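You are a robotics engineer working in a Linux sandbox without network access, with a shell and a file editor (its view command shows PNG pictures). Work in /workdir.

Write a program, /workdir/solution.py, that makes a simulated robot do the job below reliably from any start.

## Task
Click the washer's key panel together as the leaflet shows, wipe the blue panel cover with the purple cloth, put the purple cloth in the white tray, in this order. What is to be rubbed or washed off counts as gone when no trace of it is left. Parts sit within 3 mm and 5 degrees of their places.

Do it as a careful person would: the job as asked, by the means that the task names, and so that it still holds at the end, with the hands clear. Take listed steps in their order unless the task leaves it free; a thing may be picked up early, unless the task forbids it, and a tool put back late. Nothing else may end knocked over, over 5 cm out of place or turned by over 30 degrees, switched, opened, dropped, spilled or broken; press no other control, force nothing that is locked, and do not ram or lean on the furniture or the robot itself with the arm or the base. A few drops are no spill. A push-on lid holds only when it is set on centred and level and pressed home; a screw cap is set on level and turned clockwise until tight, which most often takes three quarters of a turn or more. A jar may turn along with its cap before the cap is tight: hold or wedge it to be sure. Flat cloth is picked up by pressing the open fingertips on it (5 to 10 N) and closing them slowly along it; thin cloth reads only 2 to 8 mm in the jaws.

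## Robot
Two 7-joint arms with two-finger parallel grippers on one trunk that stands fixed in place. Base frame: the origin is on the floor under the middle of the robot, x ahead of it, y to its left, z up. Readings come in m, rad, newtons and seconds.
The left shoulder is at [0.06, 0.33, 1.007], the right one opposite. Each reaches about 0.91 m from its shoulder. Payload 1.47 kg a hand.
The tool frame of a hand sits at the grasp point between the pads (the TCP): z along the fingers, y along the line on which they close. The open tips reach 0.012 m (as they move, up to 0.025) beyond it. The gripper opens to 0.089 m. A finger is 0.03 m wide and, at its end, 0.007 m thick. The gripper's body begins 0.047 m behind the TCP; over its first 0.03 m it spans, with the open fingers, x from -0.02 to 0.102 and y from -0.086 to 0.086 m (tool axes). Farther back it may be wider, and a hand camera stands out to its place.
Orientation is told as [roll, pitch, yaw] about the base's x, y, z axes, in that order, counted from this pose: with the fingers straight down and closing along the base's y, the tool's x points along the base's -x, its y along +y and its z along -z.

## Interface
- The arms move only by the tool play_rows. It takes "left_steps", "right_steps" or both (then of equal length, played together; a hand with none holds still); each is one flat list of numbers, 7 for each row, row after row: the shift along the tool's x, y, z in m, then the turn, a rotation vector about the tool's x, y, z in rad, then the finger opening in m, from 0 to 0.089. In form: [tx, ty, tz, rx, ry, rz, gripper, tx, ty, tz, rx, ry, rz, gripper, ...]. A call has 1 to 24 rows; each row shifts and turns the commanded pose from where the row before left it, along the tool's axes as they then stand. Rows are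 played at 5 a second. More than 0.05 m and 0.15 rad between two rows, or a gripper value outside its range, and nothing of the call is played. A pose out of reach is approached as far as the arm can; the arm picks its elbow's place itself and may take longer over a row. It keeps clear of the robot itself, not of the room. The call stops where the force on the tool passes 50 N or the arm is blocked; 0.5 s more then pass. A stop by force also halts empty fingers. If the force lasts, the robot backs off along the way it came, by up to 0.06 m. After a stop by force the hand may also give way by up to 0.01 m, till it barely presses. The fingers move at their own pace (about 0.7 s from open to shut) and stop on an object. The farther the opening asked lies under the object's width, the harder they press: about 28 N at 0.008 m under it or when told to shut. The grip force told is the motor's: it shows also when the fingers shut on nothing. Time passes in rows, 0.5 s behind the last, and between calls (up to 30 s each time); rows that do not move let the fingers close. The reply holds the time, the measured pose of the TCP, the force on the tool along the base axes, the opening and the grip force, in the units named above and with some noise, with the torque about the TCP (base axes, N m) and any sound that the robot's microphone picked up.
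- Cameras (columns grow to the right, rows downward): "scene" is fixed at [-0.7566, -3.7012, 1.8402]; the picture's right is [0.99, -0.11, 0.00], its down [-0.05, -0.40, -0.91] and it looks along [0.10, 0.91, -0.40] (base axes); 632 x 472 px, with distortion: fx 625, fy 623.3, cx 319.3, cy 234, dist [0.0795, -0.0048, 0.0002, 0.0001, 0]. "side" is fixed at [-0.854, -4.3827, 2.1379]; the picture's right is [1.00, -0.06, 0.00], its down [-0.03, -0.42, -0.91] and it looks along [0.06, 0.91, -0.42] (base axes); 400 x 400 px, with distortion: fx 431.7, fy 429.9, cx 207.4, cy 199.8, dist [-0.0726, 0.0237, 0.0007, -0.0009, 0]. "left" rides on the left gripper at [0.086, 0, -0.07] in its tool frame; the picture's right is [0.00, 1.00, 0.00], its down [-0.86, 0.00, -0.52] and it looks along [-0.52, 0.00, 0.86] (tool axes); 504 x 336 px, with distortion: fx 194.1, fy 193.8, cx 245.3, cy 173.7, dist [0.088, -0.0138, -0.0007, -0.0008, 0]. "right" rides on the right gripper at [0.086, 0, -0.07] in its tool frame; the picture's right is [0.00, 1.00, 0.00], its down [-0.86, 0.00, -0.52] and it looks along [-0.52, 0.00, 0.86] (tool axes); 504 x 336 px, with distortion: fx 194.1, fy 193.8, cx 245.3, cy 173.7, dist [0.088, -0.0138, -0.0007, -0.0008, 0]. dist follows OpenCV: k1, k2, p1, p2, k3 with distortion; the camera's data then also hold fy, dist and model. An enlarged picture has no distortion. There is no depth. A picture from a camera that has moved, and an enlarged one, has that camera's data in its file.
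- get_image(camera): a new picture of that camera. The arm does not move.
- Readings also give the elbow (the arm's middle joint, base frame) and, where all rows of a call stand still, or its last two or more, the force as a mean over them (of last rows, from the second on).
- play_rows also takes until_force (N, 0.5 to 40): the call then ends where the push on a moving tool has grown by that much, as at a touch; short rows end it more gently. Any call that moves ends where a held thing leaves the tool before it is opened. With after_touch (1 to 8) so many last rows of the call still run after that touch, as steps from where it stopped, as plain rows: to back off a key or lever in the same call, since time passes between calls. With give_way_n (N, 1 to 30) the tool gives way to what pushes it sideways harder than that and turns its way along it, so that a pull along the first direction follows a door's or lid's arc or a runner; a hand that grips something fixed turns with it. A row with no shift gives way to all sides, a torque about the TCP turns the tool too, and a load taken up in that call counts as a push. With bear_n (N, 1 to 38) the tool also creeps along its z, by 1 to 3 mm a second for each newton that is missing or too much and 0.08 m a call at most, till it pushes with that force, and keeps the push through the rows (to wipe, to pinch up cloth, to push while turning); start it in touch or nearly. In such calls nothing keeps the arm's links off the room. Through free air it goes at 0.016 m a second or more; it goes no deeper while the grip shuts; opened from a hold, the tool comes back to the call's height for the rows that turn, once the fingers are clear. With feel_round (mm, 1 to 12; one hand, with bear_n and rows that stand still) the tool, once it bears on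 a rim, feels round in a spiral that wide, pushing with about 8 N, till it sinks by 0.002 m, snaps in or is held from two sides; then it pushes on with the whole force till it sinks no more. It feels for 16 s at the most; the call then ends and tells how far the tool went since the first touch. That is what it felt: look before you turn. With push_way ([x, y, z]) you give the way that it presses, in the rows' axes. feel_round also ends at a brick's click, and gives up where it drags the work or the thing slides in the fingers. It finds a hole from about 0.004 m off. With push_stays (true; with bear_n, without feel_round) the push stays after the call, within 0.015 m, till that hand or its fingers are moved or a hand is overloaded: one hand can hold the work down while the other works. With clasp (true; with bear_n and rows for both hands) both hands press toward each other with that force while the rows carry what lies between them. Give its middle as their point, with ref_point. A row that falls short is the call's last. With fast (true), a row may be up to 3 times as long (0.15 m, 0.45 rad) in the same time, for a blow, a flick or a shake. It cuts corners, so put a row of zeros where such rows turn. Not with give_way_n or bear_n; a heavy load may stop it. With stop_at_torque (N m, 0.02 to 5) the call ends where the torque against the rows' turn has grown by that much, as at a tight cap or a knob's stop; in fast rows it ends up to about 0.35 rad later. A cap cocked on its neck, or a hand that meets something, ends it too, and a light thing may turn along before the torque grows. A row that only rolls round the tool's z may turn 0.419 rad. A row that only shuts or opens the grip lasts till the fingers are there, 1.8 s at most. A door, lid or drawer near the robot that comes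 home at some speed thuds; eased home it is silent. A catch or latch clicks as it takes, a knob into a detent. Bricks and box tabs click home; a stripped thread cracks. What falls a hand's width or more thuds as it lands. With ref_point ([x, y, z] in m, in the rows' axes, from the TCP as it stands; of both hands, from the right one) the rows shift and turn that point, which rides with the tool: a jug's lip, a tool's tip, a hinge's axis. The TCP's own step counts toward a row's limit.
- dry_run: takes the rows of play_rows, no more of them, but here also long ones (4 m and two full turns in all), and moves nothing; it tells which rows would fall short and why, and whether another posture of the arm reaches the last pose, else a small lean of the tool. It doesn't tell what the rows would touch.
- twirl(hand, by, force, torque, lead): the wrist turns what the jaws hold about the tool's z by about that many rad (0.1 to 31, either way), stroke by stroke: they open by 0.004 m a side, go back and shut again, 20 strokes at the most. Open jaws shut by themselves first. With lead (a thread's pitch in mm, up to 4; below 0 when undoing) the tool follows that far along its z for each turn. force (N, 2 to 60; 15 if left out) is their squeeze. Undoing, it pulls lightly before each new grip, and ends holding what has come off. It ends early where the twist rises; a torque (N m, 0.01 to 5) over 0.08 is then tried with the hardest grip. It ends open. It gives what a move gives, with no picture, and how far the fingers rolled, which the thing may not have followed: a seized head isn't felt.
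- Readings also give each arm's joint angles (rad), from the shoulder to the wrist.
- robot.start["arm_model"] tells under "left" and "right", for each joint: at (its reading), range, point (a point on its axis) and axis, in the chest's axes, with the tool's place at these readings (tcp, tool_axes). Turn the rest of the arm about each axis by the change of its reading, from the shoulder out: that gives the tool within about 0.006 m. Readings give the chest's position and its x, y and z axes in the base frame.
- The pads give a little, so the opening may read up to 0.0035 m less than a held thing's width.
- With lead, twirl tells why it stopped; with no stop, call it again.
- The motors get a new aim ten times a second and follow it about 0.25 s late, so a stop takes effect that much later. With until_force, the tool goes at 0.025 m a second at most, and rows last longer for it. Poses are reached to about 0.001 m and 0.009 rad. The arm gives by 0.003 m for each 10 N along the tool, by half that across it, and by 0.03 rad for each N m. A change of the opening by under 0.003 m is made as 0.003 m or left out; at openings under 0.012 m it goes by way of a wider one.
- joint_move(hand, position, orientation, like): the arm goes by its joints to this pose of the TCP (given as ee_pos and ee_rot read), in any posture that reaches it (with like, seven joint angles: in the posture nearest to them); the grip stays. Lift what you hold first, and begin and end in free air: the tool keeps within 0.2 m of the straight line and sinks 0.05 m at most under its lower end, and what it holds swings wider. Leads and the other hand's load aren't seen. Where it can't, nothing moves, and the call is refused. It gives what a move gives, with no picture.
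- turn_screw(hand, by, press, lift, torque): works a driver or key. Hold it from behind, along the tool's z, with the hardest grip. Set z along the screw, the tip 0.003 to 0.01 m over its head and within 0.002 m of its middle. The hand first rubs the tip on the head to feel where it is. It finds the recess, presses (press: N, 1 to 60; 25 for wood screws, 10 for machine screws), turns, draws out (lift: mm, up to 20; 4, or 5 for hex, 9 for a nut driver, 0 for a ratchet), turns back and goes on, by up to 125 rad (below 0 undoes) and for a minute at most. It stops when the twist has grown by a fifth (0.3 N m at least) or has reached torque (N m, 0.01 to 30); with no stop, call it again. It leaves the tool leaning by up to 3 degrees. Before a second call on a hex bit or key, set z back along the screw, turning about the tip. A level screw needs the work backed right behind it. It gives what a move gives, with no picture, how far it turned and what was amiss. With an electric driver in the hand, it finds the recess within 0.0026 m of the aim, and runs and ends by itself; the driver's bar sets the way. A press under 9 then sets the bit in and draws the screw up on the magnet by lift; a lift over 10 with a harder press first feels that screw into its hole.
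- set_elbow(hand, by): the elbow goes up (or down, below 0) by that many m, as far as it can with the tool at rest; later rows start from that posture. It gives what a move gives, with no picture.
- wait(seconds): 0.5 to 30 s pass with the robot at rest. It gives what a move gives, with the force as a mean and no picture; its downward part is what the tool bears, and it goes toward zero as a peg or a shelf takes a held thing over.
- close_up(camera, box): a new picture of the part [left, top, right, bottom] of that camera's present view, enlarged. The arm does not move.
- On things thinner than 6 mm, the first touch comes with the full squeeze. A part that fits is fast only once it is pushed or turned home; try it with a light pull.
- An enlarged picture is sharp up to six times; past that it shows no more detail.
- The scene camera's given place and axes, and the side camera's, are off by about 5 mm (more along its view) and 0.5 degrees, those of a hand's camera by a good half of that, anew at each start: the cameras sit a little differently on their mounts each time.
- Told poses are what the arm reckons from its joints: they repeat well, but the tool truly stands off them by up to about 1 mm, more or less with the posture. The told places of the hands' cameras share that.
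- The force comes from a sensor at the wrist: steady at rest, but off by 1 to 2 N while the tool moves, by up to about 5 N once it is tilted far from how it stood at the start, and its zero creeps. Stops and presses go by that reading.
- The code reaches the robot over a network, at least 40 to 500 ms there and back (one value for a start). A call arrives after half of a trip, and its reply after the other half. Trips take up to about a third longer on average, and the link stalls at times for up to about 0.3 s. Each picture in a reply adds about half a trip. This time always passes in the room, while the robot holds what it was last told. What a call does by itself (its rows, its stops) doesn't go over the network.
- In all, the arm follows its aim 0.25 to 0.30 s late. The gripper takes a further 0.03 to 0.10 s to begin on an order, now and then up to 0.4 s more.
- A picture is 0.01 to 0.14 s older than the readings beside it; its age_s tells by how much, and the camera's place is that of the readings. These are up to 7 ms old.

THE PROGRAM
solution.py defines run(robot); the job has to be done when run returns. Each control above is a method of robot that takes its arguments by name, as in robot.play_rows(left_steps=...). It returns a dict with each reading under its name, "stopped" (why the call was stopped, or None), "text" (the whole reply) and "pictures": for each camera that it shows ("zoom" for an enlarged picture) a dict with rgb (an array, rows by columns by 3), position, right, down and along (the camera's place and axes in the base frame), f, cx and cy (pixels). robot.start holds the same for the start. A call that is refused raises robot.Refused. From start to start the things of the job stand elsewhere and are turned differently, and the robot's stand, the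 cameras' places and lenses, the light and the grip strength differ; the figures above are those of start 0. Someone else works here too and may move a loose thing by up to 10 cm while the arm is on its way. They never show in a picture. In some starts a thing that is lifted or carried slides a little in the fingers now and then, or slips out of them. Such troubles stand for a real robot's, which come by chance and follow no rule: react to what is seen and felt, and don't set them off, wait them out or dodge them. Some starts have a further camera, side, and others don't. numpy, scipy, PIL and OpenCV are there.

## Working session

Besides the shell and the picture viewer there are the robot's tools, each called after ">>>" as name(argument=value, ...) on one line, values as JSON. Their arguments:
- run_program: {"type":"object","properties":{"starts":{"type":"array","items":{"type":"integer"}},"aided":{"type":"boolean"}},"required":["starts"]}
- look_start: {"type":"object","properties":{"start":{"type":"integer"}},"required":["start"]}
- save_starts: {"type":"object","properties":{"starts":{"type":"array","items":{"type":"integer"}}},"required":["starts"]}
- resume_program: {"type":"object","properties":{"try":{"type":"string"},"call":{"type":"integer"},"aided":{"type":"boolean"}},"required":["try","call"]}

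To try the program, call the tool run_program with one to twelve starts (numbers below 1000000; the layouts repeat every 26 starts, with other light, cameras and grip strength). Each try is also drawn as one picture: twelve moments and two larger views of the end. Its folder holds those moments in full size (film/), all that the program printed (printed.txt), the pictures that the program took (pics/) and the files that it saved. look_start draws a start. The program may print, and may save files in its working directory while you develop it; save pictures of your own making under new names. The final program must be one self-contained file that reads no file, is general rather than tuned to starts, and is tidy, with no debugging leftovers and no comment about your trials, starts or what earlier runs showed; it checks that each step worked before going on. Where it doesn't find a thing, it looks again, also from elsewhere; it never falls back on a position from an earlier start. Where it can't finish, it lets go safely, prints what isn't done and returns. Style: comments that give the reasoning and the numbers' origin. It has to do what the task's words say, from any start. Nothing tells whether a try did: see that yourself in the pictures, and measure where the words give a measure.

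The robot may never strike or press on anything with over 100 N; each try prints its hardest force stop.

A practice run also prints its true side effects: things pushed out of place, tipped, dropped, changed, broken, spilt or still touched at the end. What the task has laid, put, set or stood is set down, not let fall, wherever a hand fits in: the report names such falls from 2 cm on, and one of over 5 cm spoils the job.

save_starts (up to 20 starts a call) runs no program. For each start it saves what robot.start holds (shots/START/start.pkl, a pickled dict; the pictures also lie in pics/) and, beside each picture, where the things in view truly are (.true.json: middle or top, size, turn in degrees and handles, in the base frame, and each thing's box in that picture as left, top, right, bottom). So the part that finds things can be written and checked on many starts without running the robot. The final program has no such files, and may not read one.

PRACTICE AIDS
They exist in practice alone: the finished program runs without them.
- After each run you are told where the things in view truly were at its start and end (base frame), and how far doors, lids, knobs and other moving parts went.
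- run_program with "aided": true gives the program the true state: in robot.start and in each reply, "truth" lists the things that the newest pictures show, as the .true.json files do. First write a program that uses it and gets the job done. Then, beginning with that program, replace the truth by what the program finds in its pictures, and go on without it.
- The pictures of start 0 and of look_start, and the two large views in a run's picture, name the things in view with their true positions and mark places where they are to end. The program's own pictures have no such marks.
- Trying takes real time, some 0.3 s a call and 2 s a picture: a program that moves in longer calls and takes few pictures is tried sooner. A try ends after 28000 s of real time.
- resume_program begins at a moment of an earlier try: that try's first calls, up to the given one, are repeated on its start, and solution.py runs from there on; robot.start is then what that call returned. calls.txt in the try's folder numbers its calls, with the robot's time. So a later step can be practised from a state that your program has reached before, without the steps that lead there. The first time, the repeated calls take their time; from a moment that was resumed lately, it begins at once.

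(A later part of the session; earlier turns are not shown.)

```bash
cd /workdir && cat src/b_vision.py src/c_parts.py
```

```text
# ---------------------------------------------------------------------------------- pictures

class Shot:
    """One picture of a hand camera, with the camera's corrected pose."""

    def __init__(self, picture, gap, mount, tint):
        self.rgb = picture["rgb"].astype(np.float32)
        self.focal = np.array([picture["f"], picture.get("fy", picture["f"])])
        self.centre = np.array([picture["cx"], picture["cy"]])
        self.lens = np.array(picture.get("dist", np.zeros(5)), float)
        axes = np.column_stack([picture["right"], picture["down"], picture["along"]])
        self.told = Pose(turn(turn_of(axes)), picture["position"])
        self.pose = self.told @ mount
        self.tint = tint
        self.channels = {"any": self.rgb}
        # The fingers and the gripper's body hide part of the view: keep their outlines.
        tip = tip_reach(gap)
        profile = ((-1, 1), (9, 1), (-1, -60), (22, -30), (40, -45), (45, -60))
        bodies = [[(x, side * (gap / 2 + y * MM), tip + z * MM) for x in (-0.016, 0.016) for y, z in profile]
                  for side in (1, -1)]
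        bodies.append([(x, y, z) for x in (-0.02, 0.025) for y in (-0.1, 0.1) for z in (-0.044, -0.06)])
        self.hidden = []
        for body in bodies:
            q = (CAMERA @ mount).inverse().carry(np.array(body))
            self.hidden.append(ConvexHull(q[:, :2] / q[:, 2:]).equations)

    def rays(self, points):
        q = (points - self.pose.t) @ self.pose.R
        return q[..., :2] / np.maximum(q[..., 2:], 1e-3), q[..., 2]

    def project(self, points):
        x, y = np.moveaxis(self.rays(points)[0], -1, 0)
        k1, k2, p1, p2, _ = self.lens
        r2 = np.minimum(x * x + y * y, 3.5)   # beyond the picture's corner the lens formula folds back
        k = 1 + k1 * r2 + k2 * r2 * r2
        bent = np.stack([x * k + 2 * p1 * x * y + p2 * (r2 + 2 * x * x),
                         y * k + p1 * (r2 + 2 * y * y) + 2 * p2 * x * y], -1)
        return bent * self.focal + self.centre

    def sees(self, points, margin=0.0):
        rays, depth = self.rays(points)
        pixels = self.project(points)
        seen = (depth > 0.02) & ((pixels > 4) & (pixels < np.array(self.rgb.shape[1::-1]) - 5)).all(-1)
        for outline in self.hidden:
            seen &= (rays @ outline[:, :2].T + outline[:, 2]).max(-1) > margin / np.maximum(depth, 0.02)
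        return seen

    def channel(self, name):
        if name not in self.channels:
            self.channels[name] = self.rgb @ np.array(CONTRASTS[name], np.float32)
        return self.channels[name]

    def colours(self, points):
        """Brightness, red and blue of a grid of points: logarithms, relative to the grey table.

        Ratios to the table take out the colour cast and the exposure of each camera.
        """
        pixels = self.project(points).astype(np.float32)
        soft = cv2.GaussianBlur(self.rgb, (0, 0), 0.6)
        r, g, b = np.moveaxis(np.log(cv2.remap(soft, pixels[..., 0], pixels[..., 1], cv2.INTER_LINEAR) + 8), -1, 0)
        return np.stack([(r + g + b) / 3, r - g, b - g], -1) - self.tint


# Mixes of red, green and blue in which a shape is brighter than what lies round it.
CONTRASTS = {"light": (1 / 3, 1 / 3, 1 / 3), "dark": (-1 / 3, -1 / 3, -1 / 3),
             "green": (-0.5, 1, -0.5), "not green": (0.5, -1, 0.5),
             "blue": (-1, 0, 1), "not blue": (1, 0, -1), "dark or not blue": (0.7, 0, -1)}


# -------------------------------------------------------------------- measuring by the edges

def rectangle(u, v, length, width, w):
    return np.array([(u + a * length / 2, v + b * width / 2, w)
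                     for a, b in ((-1, -1), (1, -1), (1, 1), (-1, 1))]) * MM


def circle(u, v, diameter, w):
    a = np.arange(32) * np.pi / 16
    return np.column_stack([u + diameter / 2 * np.cos(a), v + diameter / 2 * np.sin(a), w + 0 * a]) * MM


class Shape:
    """One outline on a part: a flat loop, or the silhouette of the body spanned by several."""

    def __init__(self, contrast, *loops):
        self.contrast, self.solid, self.corners = contrast, len(loops) > 1, np.vstack(loops)
        self.length = np.ptp(self.corners[:, 0])

    def outline(self, eye):
        """Evenly spaced points of the outline as seen from a point, with its direction there."""
        corners = self.corners
        if self.solid:
            axis = unit(np.clip(eye, corners.min(0), corners.max(0)) - eye + 1e-9)
            across = unit(np.cross(axis, [0.31, 0.83, 0.46]))
            rays = corners - eye
            seen = np.column_stack([rays @ across, rays @ np.cross(across, axis)])
            corners = corners[ConvexHull(seen / np.maximum(rays @ axis, 1e-6)[:, None]).vertices]
        sides = np.roll(corners, -1, 0) - corners
        ends = np.r_[0, np.cumsum(norm(sides, axis=1))]
        count = max(16, int(ends[-1] / (2 * MM if self.length > 0.05 else MM)))
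        along = (np.arange(count) + 0.5) * ends[-1] / count
        i = np.searchsorted(ends, along) - 1
        return corners[i] + unit(sides[i]) * (along - ends[i])[:, None], unit(sides[i])


def find_edges(shapes, pose, shot, reach):
    """For each visible outline point, the best edge of the picture within reach across it."""
    found = []
    eye = pose.inverse().carry(shot.pose.t)
    for number, shape in enumerate(shapes):
        points, directions = shape.outline(eye)
        seen = shot.sees(pose.carry(points), 0.7 * reach)
        if seen.sum() < 2:
            continue
        points, directions = points[seen], directions[seen]
        pixels = shot.project(pose.carry(points))
        along = unit(shot.project(pose.carry(points + 1e-4 * directions)) - pixels)
        across = np.column_stack([-along[:, 1], along[:, 0]])
        scale = shot.focal[0] / shot.rays(pose.carry(points))[1]
        span = np.maximum(reach * scale, 2.0)[:, None]
        half = int(min(np.ceil(2 * span.max()), 40))
        offsets = np.linspace(-1, 1, 2 * half + 1) * span
        image = shot.channel(shape.contrast)

        def sample(offset):
            places = [(pixels[:, None] + across[:, None] * offset[..., None] + side * along[:, None])
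                      .astype(np.float32) for side in (-1.5, 0, 1.5)]
            return np.mean([cv2.remap(image, q[..., 0], q[..., 1], cv2.INTER_CUBIC,
                                      borderMode=cv2.BORDER_REPLICATE) for q in places], 0)

        width = np.maximum(0.75, span / half)
        step = sample(offsets - width) - sample(offsets + width)
        if step.ndim == 3:
            step = np.sqrt((step ** 2).mean(-1))
        peak = (step[:, 1:-1] >= step[:, :-2]) & (step[:, 1:-1] >= step[:, 2:])
        merit = step[:, 1:-1] * np.exp(-0.5 * (offsets[:, 1:-1] / span) ** 2)
        row, best = np.arange(len(points)), np.argmax(np.where(peak, merit, -1e3), 1) + 1
        before, top, after = step[row, best - 1], step[row, best], step[row, best + 1]
        between = np.clip(0.5 * (before - after) / np.minimum(before - 2 * top + after, -1e-6), -1, 1)
        offset = offsets[row, best] + between * span[:, 0] / half
        strength = np.where(peak[row, best - 1] & (top > 3), top, 0)   # 3 grey levels: the grain
        # The two ends of a long outline count as features of their own.
        end = np.sign(points[:, 0]) * (abs(directions[:, 1]) > 0.7) * (shape.length > 0.15)
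        found.append((points, pixels + across * offset[:, None], across, scale, strength, 3 * number + end))
    return [np.concatenate(column) for column in zip(*found)]


class Fit:
    """The pose at which a part's outlines lie best on the edges of some pictures.

    slack: how far the pose may be off in u, v, w (mm) and about these axes through the pivot
    (degrees). reaches: how far (mm) edges are looked for, round after round.
    share: the part of the visible outline that ends up on an edge. A right pose has 0.7 to 1, a
    wrong one under 0.4, unless it is merely shifted along a row of like features; then one
    feature is left without its edges, which `weakest` tells. closeness: like share, but to
    0.15 mm; it ranks poses whose outlines differ only a little.
    """

    def __init__(self, shapes, start, shots, slack, reaches=(5, 3, 1.5, 0.8), pivot=(0, 0, 0)):
        self.pose, self.share, self.weakest, self.closeness, self.count = start, 0.0, 0.0, 0.0, 0
        prior = np.diag((np.array(slack) * np.repeat([MM, DEG], 3)) ** -2)
        x = np.zeros(6)

        def pose_of(change):
            return start.turned(change[3:], pivot).shifted(start.R @ change[:3])

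        def misses(change):
            pose = pose_of(change)
            return np.concatenate([((shot.project(pose.carry(e[0])) - e[1]) * e[2]).sum(1) / e[3]
                                   for shot, e in edges])

        for reach in reaches:
            edges = [(shot, find_edges(shapes, pose_of(x), shot, reach * MM)) for shot in shots]
            edges = [(shot, e) for shot, e in edges if e]
            if not edges:
                return
            scale, strength, feature = (np.concatenate([e[i] for _, e in edges]) for i in (3, 4, 5))
            noise = np.hypot(0.25 / scale, 0.05 * MM)   # a quarter pixel, and the model's own error
            for i, narrow in enumerate((0.6, 0.4, 0.3, 0.2, 0.2)):
                miss = misses(x)
                if i % 3 == 0:
                    slope = np.column_stack([(misses(x + 1e-5 * d) - miss) / 1e-5 for d in np.eye(6)])
                stray = miss / np.maximum(narrow * reach * MM, 1.5 * noise)
                weight = np.minimum(strength / 12, 1) / (2 * noise * (1 + stray ** 2)) ** 2
                self.information = slope.T @ (slope * weight[:, None])
                x = x - np.linalg.solve(self.information + prior, slope.T @ (weight * miss) + prior @ x)
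        miss = np.where(strength > 0, np.abs(misses(x)), 1)
        met = miss < np.maximum(0.4 * MM, 0.6 / scale)
        self.closeness = np.exp(-0.5 * (miss / (0.15 * MM)) ** 2).mean()
        self.pose, self.share, self.count = pose_of(x), met.mean(), int(met.sum())
        features = (met[feature == k] for k in set(feature))
        self.weakest = min((points.mean() for points in features if len(points) >= 14), default=0)

    @property
    def sure(self):
        return self.share > 0.55 and self.weakest > 0.25 and self.count >= 40


def camera_mount(sightings):
    """Where a camera really sits on its hand, from one thing at rest seen from several sides.

    sightings: (camera pose as told, Fit made with that pose). Returns the correction, the
    thing's pose, and the largest miss in units of what the fit and the arm (0.3 mm, 0.1
    degrees between postures) leave open.
    """
    weights = []
    for camera, seen in sightings:
        lever = np.eye(6)
        lever[:3, 3:] = np.cross(seen.pose.t - (camera @ CAMERA.inverse()).t, np.eye(3))
        axes = np.kron(np.eye(2), seen.pose.R)
        spread = 9 * axes @ np.linalg.inv(seen.information + np.eye(6)) @ axes.T
        spread += lever @ np.diag(np.repeat([0.3 * MM, 0.1 * DEG], 3) ** 2) @ lever.T
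        weights.append(np.linalg.cholesky(np.linalg.inv(spread)).T)

    def unpack(x):
        first = sightings[0][1].pose
        return Pose(turn(x[3:6]), x[:3]), Pose(turn(x[9:]) @ first.R, first.t + x[6:9])

    def misses(x):
        mount, thing = unpack(x)
        out = []
        for (camera, seen), weight in zip(sightings, weights):
            looks = camera @ (camera @ mount).inverse() @ thing
            out.append(weight @ np.r_[looks.t - seen.pose.t, turn_of(looks.R @ seen.pose.R.T)])
        return np.r_[np.concatenate(out), x[:3] / (5 * MM), x[3:6] / (0.6 * DEG)]   # the mount's stated error

    best = least_squares(misses, np.zeros(12), x_scale=1e-3)
    return (*unpack(best.x), np.abs(best.fun).max())


# ------------------------------------------------------------------------- finding by colour

def ramp(value, zero, one):
    return np.clip((value - zero) / (one - zero), 0, 1)


def disc(size):
    return cv2.getStructuringElement(cv2.MORPH_ELLIPSE, (size, size))


def hue_like(colours, hue, spread, least):
    """1 where a colour has this hue (degrees in the red-blue plane) and at least this strength."""
    red, blue = colours[..., 1], colours[..., 2]
    off = wrap(np.arctan2(blue, red) - hue * DEG) / (spread * DEG)
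    return np.exp(-off ** 4) * ramp(np.hypot(red, blue), 0.8 * least, 1.2 * least)


def pale_like(colours, blueness):
    """1 where a colour is light and only just bluer (below 0: warmer) than the table."""
    light, red, blue = np.moveaxis(colours, -1, 0)
    share = (blue - red) / blueness
    return ramp(share, 0.25, 0.6) * ramp(share, 2, 1.5) * ramp(light, -0.3, -0.1) * ramp(abs(red + blue), 0.12, 0.08)


class Plan:
    """A picture laid flat on a level plane, 2 mm to the cell, over all the table within reach."""

    CELL = 2 * MM

    def __init__(self, shot, height):
        x, y = np.meshgrid(np.arange(0.49, 1.06, self.CELL), np.arange(-0.56, 0.56, self.CELL), indexing="ij")
        self.shot, self.points = shot, np.stack([x, y, height + 0 * x], -1)
        self.seen = shot.sees(self.points, 2 * MM)
        self.colours = shot.colours(self.points)

    def cells(self, points):
        index = np.round((points[..., :2] - self.points[0, 0, :2]) / self.CELL).astype(int)
        return tuple(np.moveaxis(np.clip(index, 0, np.array(self.seen.shape) - 1), -1, 0))

    def matches(self, part, count):
        """Likely places of a part, best first: its colour inside its outline, and none just outside.

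        Unseen cells count neither way, so a part that is half hidden is still placed rightly.
        """
        vote = ((part.colour(self.colours) - 0.35) * self.seen).astype(np.float32)
        half = np.array(part.size[:2]) / 2
        reach = int((norm(half) + 10) * MM / self.CELL)
        x, y = np.mgrid[-reach:reach + 1, -reach:reach + 1] * self.CELL / MM
        round_part = half[0] == half[1]
        yaws = [0.0] if round_part else np.arange(0, np.pi, 8 / half[0])   # the ends move 8 mm a step
        best, best_yaw = np.full(vote.shape, -1.0), np.zeros(vote.shape)
        for yaw in yaws:
            u, v = x * np.cos(yaw) + y * np.sin(yaw), y * np.cos(yaw) - x * np.sin(yaw)
            beyond = np.hypot(u, v) - half[0] if round_part else np.maximum(abs(u) - half[0], abs(v) - half[1])
            inside, outside = beyond < 0, (beyond > 2) & (beyond < 9)
            pattern = (inside / inside.sum() - 0.6 * outside / outside.sum()).astype(np.float32)
            score = cv2.filter2D(vote, -1, pattern, borderType=cv2.BORDER_CONSTANT)
            best_yaw[score > best] = yaw
            best = np.maximum(best, score)
        places = []
        while len(places) < count and best.max() > 0.2:
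            cell = np.unravel_index(np.argmax(best), best.shape)
            places.append((best[cell], Pose.flat(*self.points[cell], best_yaw[cell])))
            best[norm(self.points - self.points[cell], axis=-1) < max(2 * half[1], half[0]) * MM] = -1
        return places

    def room(self, centre=UP, radius=0.0):
        """For each cell, the distance to the nearest one that is not seen to be bare table.
        What is within the radius of the centre does not count."""
        soft = cv2.GaussianBlur(self.colours, (0, 0), 1)
        bare = self.seen & (norm(soft[..., 1:], axis=-1) < 0.05) & (soft[..., 0] > -0.5) & (soft[..., 0] < 0.35)
        bare |= norm((self.points - centre)[..., :2], axis=-1) < radius
        bare = cv2.medianBlur(bare.astype(np.uint8), 3)
        return cv2.distanceTransform(bare, cv2.DIST_L2, 5) * self.CELL


# --------------------------------------------------------------------------------- the parts
# Sizes and colours were measured in close pictures of the parts. Hues are angles in the plane of
# log(red/green) and log(blue/green); strengths allow for glare, which halves them.

class Part:
    """size: (u, v, w); face: w of the surface that shows the colour; details: the places worth
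    enlarging; width: what the jaws read when they hold it; top: a flat place to press on."""

    def __init__(self, name, size, face, colour, shapes, details=(), width=0, top=None):
        self.name, self.size, self.face, self.colour = name, size, face, colour
        self.shapes, self.details, self.width, self.top = shapes, details, width * MM, top


KEYS = (10, 40, 70, 100, 133, 165)   # u of the six switches and of the holes over them
PINS = ((-172, 0), (149, 12.5))
RELAY = -22.8                        # u of the relay, the one tall block on the board
HEADER = -105                        # u of the header and of the window over it

SHELL = Part(
    "beige shell", (374, 50, 24), 20, lambda c: hue_like(c, 280, 22, 0.12),
    [Shape("light", rectangle(0, 0, 374, 50, 24)), Shape("dark", rectangle(0, 0, 368, 44, 24))]
    + [Shape("light", circle(u, v, 6, 21.3)) for u, v in PINS],
    details=[rectangle(u, 0, 90, 64, 24) for u in (-155, 155)])

BOARD_BUT_RELAY = (
    [Shape("green", rectangle(0, 0, 360, 38, 0), rectangle(0, 0, 360, 38, 1.6)),
     Shape("not green", rectangle(HEADER, 5, 40, 6, 1.6), rectangle(HEADER, 5, 40, 6, 5),
           rectangle(HEADER, 5, 37.6, 3.6, 6.2))]
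    + [Shape("not green", circle(u, v, 7.2, 1.6)) for u, v in PINS]
    + [Shape("light", rectangle(u, 0, 12.1, 12.1, 7.4)) for u in KEYS])

BOARD = Part(
    "green circuit board", (360, 38, 15), 2, lambda c: hue_like(c, 210, 18, 0.25),
    BOARD_BUT_RELAY
    + [Shape("not green", rectangle(RELAY, 0, 21.8, 21.8, 1.6), rectangle(RELAY, 0, 21.8, 21.8, 14.6))],
    width=22, top=(RELAY, 0, 14.6))

DIGITS = ([Shape("not blue", np.array([(-6.9, -6.7, 12), (2.1, -6.7, 12), (-2.4, 5.6, 12)]) * MM)]
          + [Shape("blue", rectangle(u, v, 10.5, 6.05, 12))
             for u in (-34.25, -18.7, 14.05, 31.45) for v in (-3.9, 3.85)])

DISPLAY = Part(
    "black display", (100, 28, 12), 12,
    lambda c: np.maximum(ramp(c[..., 0], -0.3, -0.5) * ramp(norm(c[..., 1:], axis=-1), 0.2, 0.1),
                         hue_like(c, 303, 14, 0.15)),
    [Shape("dark", rectangle(0, 0, 100, 28, 0), rectangle(0, 0, 100, 28, 12))] + DIGITS,
    details=[rectangle(0, 0, 120, 50, 12)], width=28, top=(0, 0, 12))

COVER = Part(
    "blue cover", (381, 57, 14), 14, lambda c: hue_like(c, 142, 20, 0.11),
    [Shape("blue", rectangle(0, 0, 381, 57, 14))]
    + [Shape("dark or not blue", circle(u, 0, 21, 14)) for u in KEYS],
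    details=[rectangle(90, 0, 215, 75, 14)], width=57, top=(-12, 0, 14))

# The caps differ only in colour.
CAP = Part(
    "cap", (20, 20, 20), 17, None,
    [Shape("any", circle(0, 0, 18.8, 0), circle(0, 0, 20, 0.8), circle(0, 0, 20, 18.2),
           circle(0, 0, 19.2, 18.7), circle(0, 0, 6, 20)),
     Shape("any", circle(0, 0, 19.7, 18.4))],
    details=[rectangle(0, 0, 50, 50, 10)], width=19.5)
SILVER, RED, GREEN = (
    Part(name, CAP.size, CAP.face, colour, CAP.shapes, CAP.details)
    for name, colour in (("silver cap", lambda c: pale_like(c, 0.115)),
                         ("red cap", lambda c: hue_like(c, 355, 18, 0.4)),
                         ("green cap", lambda c: hue_like(c, 215, 18, 0.35))))
CAPS = (SILVER, SILVER, SILVER, SILVER, RED, GREEN)   # hole by hole, as the leaflet shows them

TRAY = Part(
    "white tray", (235, 180, 30), 30, lambda c: pale_like(c, -0.06),
    [Shape("any", rectangle(0, 0, 235, 180, 30))])

CLOTH = Part("purple cloth", (180, 90, 6), 6, lambda c: hue_like(c, 67, 22, 0.25), [])
```

```bash
cd /workdir && cat src/d_hand.py
```

```text
# ---------------------------------------------------------------------------------- the hands

class Grip:
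    """How a hand takes a part: the tool's attitude in the part's frame, the point (u, v, w) for
    the fingers' lowest edge, and the opening (mm) on the way down and for letting go."""

    def __init__(self, part, heading, tilt, point, opening, release=None):
        self.part, self.R, self.point = part, attitude(heading * DEG, tilt * DEG), np.array(point, float)
        self.opening, self.release = opening * MM, (release or opening) * MM

    def tool(self, pose):
        return pose @ fingers_at(self.point * MM, self.R, self.part.width)

    def stance(self, pose):
        """60 mm higher and a little back, the camera sees the part past the fingers. The arm
        stands nearly as it will for the grip, so its errors are the same for both."""
        tool = self.tool(pose.levelled())
        return tool.shifted(0.06 * UP - 0.025 * unit(tool.R[:, 0] * [1, 1, 0]))


# The board is thin and fits the shell closely, so it is carried by its relay.
BOARD_GRIP = Grip(BOARD, 90, 15, (RELAY, -12.5, 3.6), 30)
# The fingertips go 5 mm into the shell with the display: 28 + 2 * 7 of its 44 mm. Opened by more
# than 1 mm in there, they wedge and lift the shell.
DISPLAY_GRIP = Grip(DISPLAY, 0, 20, (-5, 0, 7), 45, release=28.6)
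# Tilted along the cover, the left hand reaches the shell and its camera sees the holes.
COVER_GRIP = Grip(COVER, 0, 30, (-35, 0, 2), 75)
# 24 degrees bring the first hole within the right hand's reach. Next to a fitted cap there are
# 10 mm for a finger.
CAP_GRIP = Grip(CAP, 0, 24, (-4, 0, 8.5), 32, release=22.5)


class Hand:
    """One arm with its gripper, its wrist sensor and its camera."""

    def __init__(self, robot, side):
        self.robot, self.side = robot, side
        self.outward = 1 if side == "left" else -1
        self.shoulder = np.array(robot.start["chest position"]) + [0.06, 0.33 * self.outward, 0]
        self.mount, self.tint = Pose(), np.zeros(3)
        self.table = 0.74       # a usual table's height, for the first look; then measured
        self.part = None        # what the hand holds ...
        self.held = Pose()      # ... how that sits in the tool's frame ...
        self.origin = Pose()    # ... and the tool's pose when it took it
        self.snaps = 0
        self.other, self.parked = None, False
        self.read(robot.start)
        self.aim, self.opening = self.pose, WIDE_OPEN

    def read(self, reply):
        turned = Rotation.from_euler("xyz", reply[self.side + "_ee_rot"]).as_matrix()
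        self.pose = Pose(turned @ np.diag([-1.0, 1.0, -1.0]), reply[self.side + "_ee_pos"])
        self.gap = reply[self.side + "_finger_gap"]
        self.force = np.array(reply[self.side + "_wrist_force"])
        self.joints, self.elbow = reply[self.side + "_joint angles"], reply[self.side + "_elbow"]
        self.stopped = reply["stopped"] or ("out of reach" if "out of reach" in reply["text"] else None)
        self.snaps += any("snap" in line for line in reply["text"].split("\n") if line.startswith("heard"))

    # ---- moving

    def wrist(self, tool):
        """The wrist as seen from the shoulder. By the arm's model it is 0.247 m behind the TCP
        and 0.076 m off the tool's axis, on the shoulder's side."""
        fingers = tool.R[:, 2]
        line = tool.t - 0.247 * fingers - self.shoulder
        return line - 0.076 * unit(line - fingers * (line @ fingers))

    def spare_reach(self, tool):
        """How far the arm (0.297 + 0.351 m) is from being stretched out, or the hand from the wall;
        below 0, do not go there. The last joint turns about 135 degrees either way from ahead."""
        if abs(angles_of(tool.R)[0]) > 132 * DEG:
            return -1.0
        return min(0.645 - norm(self.wrist(tool)), side_room(tool))

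    def wrist_bend(self, tool):
        """The angle between forearm and fingers with the elbow up; it counts against the pose
        once the fingers rise above the forearm's line. Near 0 the wrist may flip over."""
        wrist = self.wrist(tool)
        at_wrist = np.arccos(min((0.351 ** 2 + wrist @ wrist - 0.297 ** 2) / (2 * 0.351 * norm(wrist)), 1))
        dip = at_wrist + 12.7 * DEG - np.arcsin(unit(wrist)[2])   # the forearm is cranked by 12.7 degrees
        out = unit(wrist * [1, 1, 0])
        above, aside = tool.R[:, 2] @ (np.sin(dip) * out + np.cos(dip) * UP), tool.R[:, 2] @ np.cross(UP, out)
        return np.hypot(above, aside) - 2 * max(above, 0)

    def view_of(self, point, distance, heading=0, tilt=31):
        """A pose from which the camera looks at a point, as near that tilt as the arm likes."""
        views = [camera_over(point, distance, heading * DEG, other * DEG)
                 for other in sorted(range(-9, 52, 5), key=lambda other: abs(other - tilt))]
        return max(views, key=lambda view: (min(self.spare_reach(view), 0.005), min(self.wrist_bend(view), 0.3)))

    def rows(self, *poses, step=0.045, rest=3):
        """Rows from the present aim through some poses, halting at each so no corner is cut.

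        Heading, tilt and lean change evenly, so the hand never turns round the back.
        """
        rows, last = [], self.aim
        for goal in poses:
            start, first = last, angles_of(last.R)
            change = angles_of(goal.R) - first
            count = int(np.ceil(max(norm(goal.t - start.t) / step, np.abs(change).sum() / 0.14) - 1e-6))
            for share in np.arange(1, count + 1) / max(count, 1):
                pose = Pose(attitude(*(first + share * change)), start.t + share * (goal.t - start.t))
                if side_room(pose) < min(side_room(last), -0.01):
                    raise Trouble("the left hand would come too near the wall")
                rows.append([*last.R.T @ (pose.t - last.t), *turn_of(last.R.T @ pose.R), self.opening])
                last = pose
            rows += self.still(1 if count and rest else 0)
        return rows + self.still(max(rest - 1, 0))

    def still(self, count):
        return [[0, 0, 0, 0, 0, 0, self.opening]] * count

    def play(self, rows, **options):
        """Play rows; False if they were stopped. Raises Trouble when what was held is gone."""
        self.parked = False
        for first in range(0, len(rows), 24):
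            batch = np.array(rows[first:first + 24], float)
            self.read(self.robot.play_rows(**{self.side + "_steps": batch.ravel().tolist()}, **options))
            for row in batch:
                self.aim = self.aim @ Pose(turn(row[3:6]), row[:3])
            if self.stopped:
                self.aim = self.pose   # a stop also sets the robot's aim to where the hand is
                break
        if self.part and not self.holds(self.part):
            name, self.part = self.part.name, None
            raise Trouble(f"the {name} slipped out of the fingers")
        if self.stopped == "out of reach":
            raise Trouble(f"the {self.side} arm cannot reach that far")
        return not self.stopped

    def move(self, *poses, step=0.045):
        """Move through free air, and make sure of having arrived."""
        if not self.play(self.rows(*poses, step=step)):
            if "left the tool" not in self.stopped or not self.play(self.rows(poses[-1], step=step)):
                raise Trouble(f"the {self.side} arm was stopped: {self.stopped}")
        miss = self.pose.t - self.aim.t
        if norm(miss) > 6 * MM:
            self.aim = self.pose
            raise Trouble(f"the {self.side} arm cannot get where it should")
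        # Readings are rounded and the joints stick a little: trust aim and reading by halves.
        self.aim = Pose(turn(turn_of(self.pose.R @ self.aim.R.T) / 2) @ self.aim.R, self.aim.t + miss / 2)

    def nudge(self, goal):
        """Steps under 1 mm or 0.4 degrees are lost in the joints' friction: go by a detour."""
        self.move(goal.turned(np.array([1, 1, 2]) * DEG).shifted(6 * MM * UP), goal)

    def rise(self, height, step=0.015):
        self.move(self.aim.shifted(height * UP), step=step)

    def lifted(self, pose, height):
        """A pose raised to at least this height over the table, and drawn in if the arm is too short."""
        pose = pose.shifted(UP * max(0, self.table + height - pose.t[2]))
        wrist = self.wrist(pose)
        return pose.shifted(-unit(wrist * [1, 1, 0]) * max(norm(wrist) - 0.642, 0))

    def travel(self, goal, opening=WIDE_OPEN):
        """Go over all that stands on the table, with the other arm out of the way. The finished
        panel is 48 mm high, and the tips are up to 30 mm under the TCP."""
        if not self.other.parked:
            self.other.park()
        if self.aim.t[2] < self.table + 0.085:
            self.move(self.lifted(self.aim, 0.09), step=0.02)
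        if abs(self.joints[2]) > 1.1 or abs(self.joints[4]) > 2 or abs(self.elbow[1]) > 0.44:
            self.park()
        if not self.part:
            self.opening = opening
        self.move(self.lifted(goal, 0.09), goal)

    def park(self):
        """Get out of the way, and into a plain posture: with many moves the elbow drifts sideways,
        till the shoulder or the wrist flips over and comes near the end of its range."""
        if self.aim.t[2] < self.table + 0.15:   # a joint move may sink by 0.05 m
            self.play(self.rows(self.lifted(self.aim, 0.09), self.lifted(self.aim, 0.16), step=0.03))
        self.read(self.robot.joint_move(hand=self.side, position=[0.52, 0.35 * self.outward, self.table + 0.22],
                                        orientation=[0, 0, np.pi], like=[0, 0.1, 0, 2, 0, 1.1, 0]))
        self.aim, self.parked = self.pose, not self.stopped
        if self.stopped:
            raise Trouble(f"the {self.side} arm was stopped: {self.stopped}")

    def face_forward(self):
        """Roll the hand so that its camera is on the far side, the way its last joint allows."""
        model = self.robot.start["arm_model"][self.side]
        sense = np.sign(np.dot(model["axis"][6], model["tool_axes"][2]))
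        heading = angles_of(self.pose.R)[0]
        roll = min((heading, heading - np.copysign(2 * np.pi, heading)), key=lambda a: abs(self.joints[6] + sense * a))
        self.play([[0, 0, 0, 0, 0, roll / 10, self.opening]] * 10 + self.still(2))

    # ---- feeling

    def touch(self, depth, newtons=3, step=0.002, way=-UP):
        """Advance until something pushes back; True if it did."""
        for _ in range(2):
            goal = self.aim.shifted(way * depth)
            if self.play(self.rows(goal, step=step, rest=0), until_force=newtons):
                return False
            if "left the tool" not in self.stopped:
                break
            depth = (goal.t - self.pose.t) @ way
        return True

    def give(self):
        """How the arm yields to a force at the tool (m/N), as measured by pressing on the table.

        It is soft this far out, and a push from below also bends it outward.
        """
        out = (self.pose.t - self.shoulder) * [1, 1, 0]
        softness, out = (norm(out) / 0.72) ** 1.3 * MM, unit(out)
        axes = np.array([out, np.cross(UP, out), UP])
        return softness * axes.T @ np.array([[0.6, 0, 0.33], [0, 0.7, 0], [0.33, 0, 0.97]]) @ axes

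    def bear(self, newtons, zero):
        """Change the aim so that the hand presses straight down with this force."""
        missing = UP * newtons - (self.force - zero)
        self.play(self.rows(self.aim.shifted(-self.give() @ missing), step=0.003))

    def feel_for(self, top, R, spread=0.0):
        """Set the fingertips lightly on a place. Returns what the sensor reads in free air."""
        self.travel(fingers_at(top + 0.011 * UP, R, spread), spread)
        self.play(self.still(1))
        zero = self.force
        if not self.touch(0.022, 2, 0.001):
            raise Trouble("the fingertips find nothing where the part was seen")
        self.play(self.still(3))
        return zero

    def press_home(self, top, R, levels):
        """Press a part with the closed fingertips, harder step by step, till it snaps. `top` is
        where its top belongs. True if it snapped, or lies that low from having snapped before."""
        before, zero = self.snaps, self.feel_for(top, R)
        height = self.pose.t[2]
        for newtons in levels:
            # The catches take within 3 mm: far more means that something else is yielding.
            if self.snaps > before or height - self.pose.t[2] > 6 * MM:
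                break
            self.bear(newtons, zero)
        self.bear(1, zero)
        proud = self.pose.t[2] - fingers_at(top, R, 0).t[2]
        self.rise(0.015)
        return self.snaps > before or abs(proud) < 1.5 * MM

    def drag(self, top, R, spread, way, twist=0.0):
        """Draw a part along by its top: the pads grip better than what it lies on. The push of
        4 N is renewed every 8 mm, as the part may sink off what it leans on."""
        zero = self.feel_for(top, R, spread)
        count = int(norm(way) / 0.008) + 1
        for _ in range(count):
            self.bear(4, np.r_[self.force[:2], zero[2]])
            goal = Pose(turn(UP * twist / count) @ self.aim.R, self.aim.t + way / count)
            if not self.play(self.rows(goal, step=0.002), until_force=8):
                break

    def wiggle(self, radius, twist=0.0):
        """Rub the held part round in a widening spiral with 3 N, so that it drops into its seat."""
        centre = self.aim.shifted(-self.give() @ UP * 3)
        rows, last = [], self.aim
        for a in np.linspace(0, 5 * np.pi, 21):
            share = a / (5 * np.pi)
            pose = Pose(turn(UP * twist * share * np.sin(1.6 * a)) @ centre.R,
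                        centre.t + radius * share * np.array([np.cos(a), np.sin(a), 0]))
            rows.append([*last.R.T @ (pose.t - last.t), *turn_of(last.R.T @ pose.R), self.opening])
            last = pose
        if self.play(rows + self.still(2)):
            self.play(self.rows(self.pose))   # aim at where it has come to rest: that ends the push

    # ---- holding

    def jaws(self, opening):
        self.opening = opening
        self.play(self.still(4))

    def holds(self, part):
        if part is CLOTH:
            return 1.5 * MM < self.gap < 18 * MM
        return abs(self.gap - part.width) < 3 * MM

    def take(self, pose, grip):
        """Come down round a part, feeling for anything in the way, and close on it."""
        part, tool, up = grip.part, grip.tool(pose), pose.R[:, 2]
        self.opening = grip.opening
        self.move(tool.shifted(0.024 * up))
        if self.touch(0.024, 4, 0.004, -up):
            tips = self.pose.t - fingers_at(np.zeros(3), self.pose.R, self.gap).t
            if pose.place_of(tips)[2] > part.size[2] - 3:
                raise Trouble(f"the fingers met something on the way to the {part.name}")
        self.play(self.still(2))
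        self.held, self.origin = self.pose.inverse() @ pose, self.pose
        self.jaws(0)
        if not self.holds(part):
            self.jaws(grip.opening)
            raise Trouble(f"the jaws did not close on the {part.name}")
        self.part = part

    def pinch(self):
        """Press the open fingertips on the cloth with 7 N, close them slowly, and lift it."""
        if not self.touch(0.075, 3, 0.003):
            raise Trouble("the fingers do not meet the cloth")
        self.origin = self.pose
        self.play(self.still(6), bear_n=7)
        closing = [[0, 0, 0, 0, 0, 0, gap] for gap in np.linspace(self.opening, 0, 21)[1:]]
        self.opening = 0
        self.play(closing + self.still(3), bear_n=7)
        # The press has left the robot's aim under the hand, by what the arm yields to 7 N.
        self.aim = self.pose.shifted(-self.give() @ UP * 7)
        if self.holds(CLOTH):
            self.rise(0.025, 0.008)
        if not self.holds(CLOTH):
            self.jaws(self.gap + 0.02)
            raise Trouble("the fingers did not get hold of the cloth")
        self.part = CLOTH
        self.rise(0.115, 0.02)

    def holding(self):
        return self.pose @ self.held

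    def tool_for(self, goal):
        """The tool pose that brings the held part to a pose."""
        return goal @ self.held.inverse()

    def release(self, opening):
        self.part = None
        self.jaws(opening)

    def set_down(self, opening):
        """Lower what is held from about 10 mm till it rests on the table, and let it go."""
        if not self.touch(0.022, 2):
            raise Trouble(f"the {self.part.name} does not meet the table")
        self.release(opening)

    def withdraw(self):
        """After a mishap: put what is still held back where it was, and get clear."""
        try:
            if self.part:
                top = max(self.aim.t[2], self.origin.t[2]) + 0.02 - self.table
                self.move(self.lifted(self.aim, top), self.lifted(self.origin, top), step=0.02)
                self.move(self.origin.shifted(0.02 * UP), step=0.02)
                self.touch(0.025, step=0.003)
        except Trouble as trouble:
            print(f"  {trouble}")
        if self.part:
            self.release(self.gap + (0.035 if self.part is CLOTH else 0.01))
        if self.aim.t[2] < self.table + 0.085:
            self.play(self.rows(self.lifted(self.aim, 0.09), step=0.01))

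    # ---- looking

    def look(self, *regions):
        """A wide picture, and an enlarged one of each region (points in the base frame)."""
        picture = self.robot.get_image(camera=self.side)["pictures"][self.side]
        shots = [Shot(picture, self.gap, self.mount, self.tint)]
        size = np.array(shots[0].rgb.shape[1::-1])
        for region in regions:
            pixels = np.clip(shots[0].project(region), 0, size)
            half = np.maximum(np.ptp(pixels, axis=0) / 2, size / 12)   # sharp up to six times
            middle = np.clip((pixels.min(0) + pixels.max(0)) / 2, half, size - half)
            box = [int(value) for value in (*middle - half, *middle + half)]
            picture = self.robot.close_up(camera=self.side, box=box)["pictures"]["zoom"]
            shots.append(Shot(picture, self.gap, self.mount, self.tint))
        return shots

    def look_at(self, part, pose, *more):
        return self.look(*(pose.carry(detail) for detail in part.details), *more)
```

```bash
cd /workdir && cat src/e_find.py
```

```text
# ---------------------------------------------------------------------------- finding the parts

# How far a pose may be off (mm along u, v, w; degrees about them).
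LEVEL = (10, 10, 2, 0.2, 0.2, 3)
ANYHOW = (10, 10, 10, 4, 4, 4)
# Points of the table that a hand looks at from 0.32 m, one after the other, till it finds a
# thing. Each picture takes in about 0.75 m by 0.4 m; y counts outward on that hand's side.
SURVEYS = {"left": ((0.62, 0.08), (0.72, 0.26), (0.62, -0.1), (0.76, 0.05), (0.56, 0.28)),
           "right": ((0.63, 0.23), (0.66, 0.0), (0.75, 0.2), (0.6, 0.42), (0.56, -0.12))}


def survey(hand):
    for x, y in SURVEYS[hand.side]:
        hand.travel(hand.view_of(np.array([x, y * hand.outward, hand.table]), 0.32))
        shot = hand.look()[0]
        if not hand.tint.any():
            plan = Plan(shot, hand.table)
            hand.tint = shot.tint = np.median(plan.colours[plan.seen], 0)   # most of it is table
        yield shot


def sight(part, shot, base, count=2):
    """Rough poses of a part that may lie flat at some height, best first."""
    places = Plan(shot, base + part.face * MM).matches(part, count + 2)
    return [pose.moved(w=-part.face) for score, pose in places if score > 0.3][:count]


def both_ways(pose):
    return pose, pose.turned(UP * np.pi)


def refine(part, start, shots, table):
    """Fit a part from a rough pose. A narrow thing is taken to lie level if that explains the
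    edges about as well, since its roll is the least certain."""
    fit = Fit(part.shapes, start, shots, ANYHOW, (8, 5, 3, 1.5, 0.8))
    if fit.share > 0.3 and fit.pose.slant < 15 * DEG:
        face = fit.pose.at(w=part.face)
        height = face[2] - part.face * MM
        start = Pose.flat(*face[:2], table if abs(height - table) < 5 * MM else height, fit.pose.yaw)
        level = Fit(part.shapes, start, shots, LEVEL, (3, 1.5, 0.8))
        if level.count > 0.94 * fit.count:
            level.pose = level.pose.levelled()
            return level
    return fit


def search(part, shots, table):
    """The best fit of a part anywhere in the pictures: on the table, on the jig, on the shell;
    level, else leaning to either side, or shifted by one key along its row."""
    best = None
    for roll, shift in ((0, 0), (22, 0), (-22, 0), (0, 31), (0, -31)):
        for height in (0, 12, 24, 36):
            for rough in sight(part, shots[0], table + height * MM):
                for start in both_ways(rough.turned([roll * DEG, 0, 0], (0, 0, part.face)).moved(shift)):
                    fit = refine(part, start, shots, table)
                    if best is None or (fit.sure, fit.count) > (best.sure, best.count):
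                        best = fit
            if best and best.sure:
                return best
    return best


def find(hand, part, stance, guess=None):
    """Measure a part from close by: from stance(pose), and from 50 mm nearer the robot, since
    it takes two views to tell how high it lies and how it leans.

    If it is not where it was last seen, look round the table for it, and come close again.
    """
    def leads():
        if guess:
            yield guess
        for shot in survey(hand):
            fit = search(part, [shot], hand.table)
            if fit and fit.share > 0.4:
                yield fit.pose

    for lead in leads():
        for _ in range(3):
            views = [view for view in (stance(lead), hand.view_of(lead.t, 0.2)) if hand.spare_reach(view) > 0]
            if not views:
                break
            shots = []
            for back in (0.05, 0):
                hand.travel(views[0].shifted((-back, 0, 0)))
                shots = hand.look_at(part, lead) + shots
            fit = refine(part, lead, shots, hand.table)
            if not fit.sure:
                fit = search(part, shots, hand.table)
            if not fit or fit.share < 0.4:
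                break
            if fit.sure and fit.pose.near(lead, 12 * MM) and abs(wrap(fit.pose.yaw - lead.yaw)) < 8 * DEG:
                return fit.pose
            lead = fit.pose
    raise Trouble(f"the {part.name} is not to be found within the {hand.side} hand's reach")


def from_above(hand, part, distance):
    return lambda pose: hand.view_of(pose.at(w=part.size[2]), distance)


def calibrate(hand):
    """Find the camera's true place on the hand (it is told up to 8 mm wrong) and the table's
    height, from five views of the cover: its outline and six holes fix its pose well."""
    cover = next((fit.pose for shot in survey(hand) for fit in [search(COVER, [shot], hand.table)]
                  if fit and fit.share > 0.5), None)
    if not cover:
        raise Trouble("the blue cover is not to be seen")
    spot = 60 if hand.side == "left" else 130   # among the holes, toward this arm
    hand.mount, sightings = Pose(), []
    for heading, tilt in ((-80, 31), (-40, 1), (0, 21), (40, 1), (80, 31)):
        view = hand.view_of(cover.at(spot, 0, 14), 0.2, heading, tilt)
        if hand.spare_reach(view) > 0:
            hand.travel(view)
            shots = hand.look_at(COVER, cover)
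            fit = Fit(COVER.shapes, cover, shots, ANYHOW, (10, 6, 3, 1.5, 0.8))
            if not fit.sure:
                fit = search(COVER, shots, hand.table)
                fit = fit and Fit(COVER.shapes, fit.pose, shots, ANYHOW, (1.5, 0.8))
            if fit and fit.sure:
                sightings.append((shots[0].told, fit))
                cover = fit.pose
    if len(sightings) < 4:
        raise Trouble("the cover was not seen from enough sides")
    mount, cover, miss = camera_mount(sightings)
    if miss > 5:
        raise Trouble("the views of the cover do not agree")
    hand.mount, hand.table = mount, cover.t[2]


def find_in_hand(hand, shapes, grip, shots, reaches):
    """Correct how the held part sits. Between the pads it can only slide, or turn about the line
    on which they close; if it is not where it was, those ways are tried."""
    across = np.abs(grip.R[:, 1]).round()
    along = np.cross(across, UP)
    slack = np.r_[4 - 3 * across, 1.2 + 2 * across]
    expected, best = hand.holding(), None
    changes = [(a, b, c) for a in (0, -4, 4, -9, 9) for b in (0, -3, -7, 3) for c in (0, -4, 4)]
    for tip, drop, slide in sorted(changes, key=norm):
        start = expected.turned(across * tip * DEG, grip.point).moved(*(drop * UP + slide * along))
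        fit = Fit(shapes, start, shots, slack, reaches, grip.point)
        if best is None or fit.share > best.share:
            best = fit
        if best.sure and best.share > 0.68:
            break
    if not best.sure:
        raise Trouble(f"the {hand.part.name} is not seen in the fingers as it should be")
    hand.held = hand.pose.inverse() @ best.pose


def measure_cap(hand, part, lead):
    """The pose of a cap that stands or lies near a lead, and the picture round it; or None."""
    middle = (0, 0, 10)
    views = [CAP_GRIP.stance(Pose.flat(*lead.t, heading * DEG)) for heading in range(0, -91, -15)]
    view = max(views + [hand.view_of(lead.at(w=10), 0.15)],
               key=lambda view: (min(hand.spare_reach(view), 0.005), min(hand.wrist_bend(view), 0.3)))
    if hand.spare_reach(view) < 0:
        return None
    hand.travel(view)
    wide, shot = hand.look_at(part, lead)
    leads = sight(part, shot, lead.t[2])
    if not leads:
        return None
    start = min(leads, key=lambda other: norm(other.t - lead.t))
    lying = [start.turned(UP * yaw * DEG).turned([0, np.pi / 2, 0], middle) for yaw in range(0, 360, 30)]
    fits = [Fit(part.shapes[:1], pose, [shot], slack, (4, 2, 1.2, 0.6), middle) for pose, slack in
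            [(start, (5, 5, 3, 0.05, 0.05, 0.05))] + [(pose, (3, 5, 5, 20, 1, 0.05)) for pose in lying]]
    fit = max(fits, key=lambda fit: fit.closeness)
    if fit.share < 0.7:
        return None
    cap = fit.pose
    sunk = start.at(*middle)[2] - cap.at(*middle)[2]
    cap = cap.shifted(UP * sunk * (sunk > -7 * MM))   # else it is on the jig's ledge, 12 mm up
    if fit is not fits[0]:   # its ends look alike from above: look at the nearer one from the side
        cap = cap.turned([np.pi * (cap.R[:, 2] @ (cap.t - hand.shoulder) > 0), 0, 0], middle)
        hand.travel(view.shifted(0.09 * unit(cap.R[:, 2] * [1, 1, 0])))
        shot = hand.look_at(part, cap)[1]
        cap = Fit(part.shapes[:1], cap, [shot], (2, 2, 2, 5, 1, 0.05), (2, 1.2, 0.6), middle).pose
    # The wrong end shows the socket: 5.5 mm across, and far darker than what lies round it.
    socket, rim = (shot.colours(cap.carry(circle(0, 0, size, 20))[None])[..., 0].mean() for size in (3, 13))
    return cap.turned([np.pi * (socket < rim - 0.25), 0, 0], middle), wide


def find_cloth(hand, guess=None):
    """A plan from above the cloth, and for each cell how far it lies inside the cloth."""
    def purple(shot):
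        plan = Plan(shot, hand.table + 0.01)
        mask = ((CLOTH.colour(plan.colours) > 0.5) & plan.seen).astype(np.uint8)
        _, labels, stats, _ = cv2.connectedComponentsWithStats(cv2.morphologyEx(mask, cv2.MORPH_CLOSE, disc(5)))
        areas = stats[:, cv2.CC_STAT_AREA] * (np.arange(len(stats)) > 0)
        mask = (labels == np.argmax(areas)) & (areas.max() > 300)   # crumpled, it still covers 1000 cells
        return plan, cv2.distanceTransform(mask.astype(np.uint8), cv2.DIST_L2, 5) * plan.CELL

    def leads():
        if guess is not None:
            yield guess
        for shot in survey(hand):
            plan, depth = purple(shot)
            if depth.any():
                yield plan.points[depth > 0].mean(0)

    for lead in leads():
        hand.travel(hand.view_of(np.minimum(lead, (0.88, WORKSPACE - 0.11, 1)), 0.27))
        plan, depth = purple(hand.look()[0])
        if depth.any():
            return plan, depth
    raise Trouble("the purple cloth is not to be found")


def smudges_on(cover, shot):
    """(u, v) of the light smudges between the cover's end and its lettering; None if hidden.

    A smudge is some 5 mm across, hardly coloured, and 0.5 to 0.8 lighter than what lies round it.
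    The digits are orange, reflections are broader, and the window's rim is narrower.
    """
    places = np.stack(np.meshgrid(np.arange(-186, -48, 0.5), np.arange(-16, 25, 0.5), [14]), -1)[:, :, 0]
    points = cover.carry(places * MM)
    colours = shot.colours(points)
    if ((CLOTH.colour(colours) > 0.5) | ~shot.sees(points)).mean() > 0.02:
        return None
    light, red, blue = np.moveaxis(colours, -1, 0)
    grey = (light - 0.9 * np.maximum(abs(red - blue) - 0.1, 0)).astype(np.float32)
    small, broad = (cv2.morphologyEx(grey, cv2.MORPH_OPEN, disc(size)) for size in (5, 23))
    return places[small - broad > 0.2][:, :2]
```

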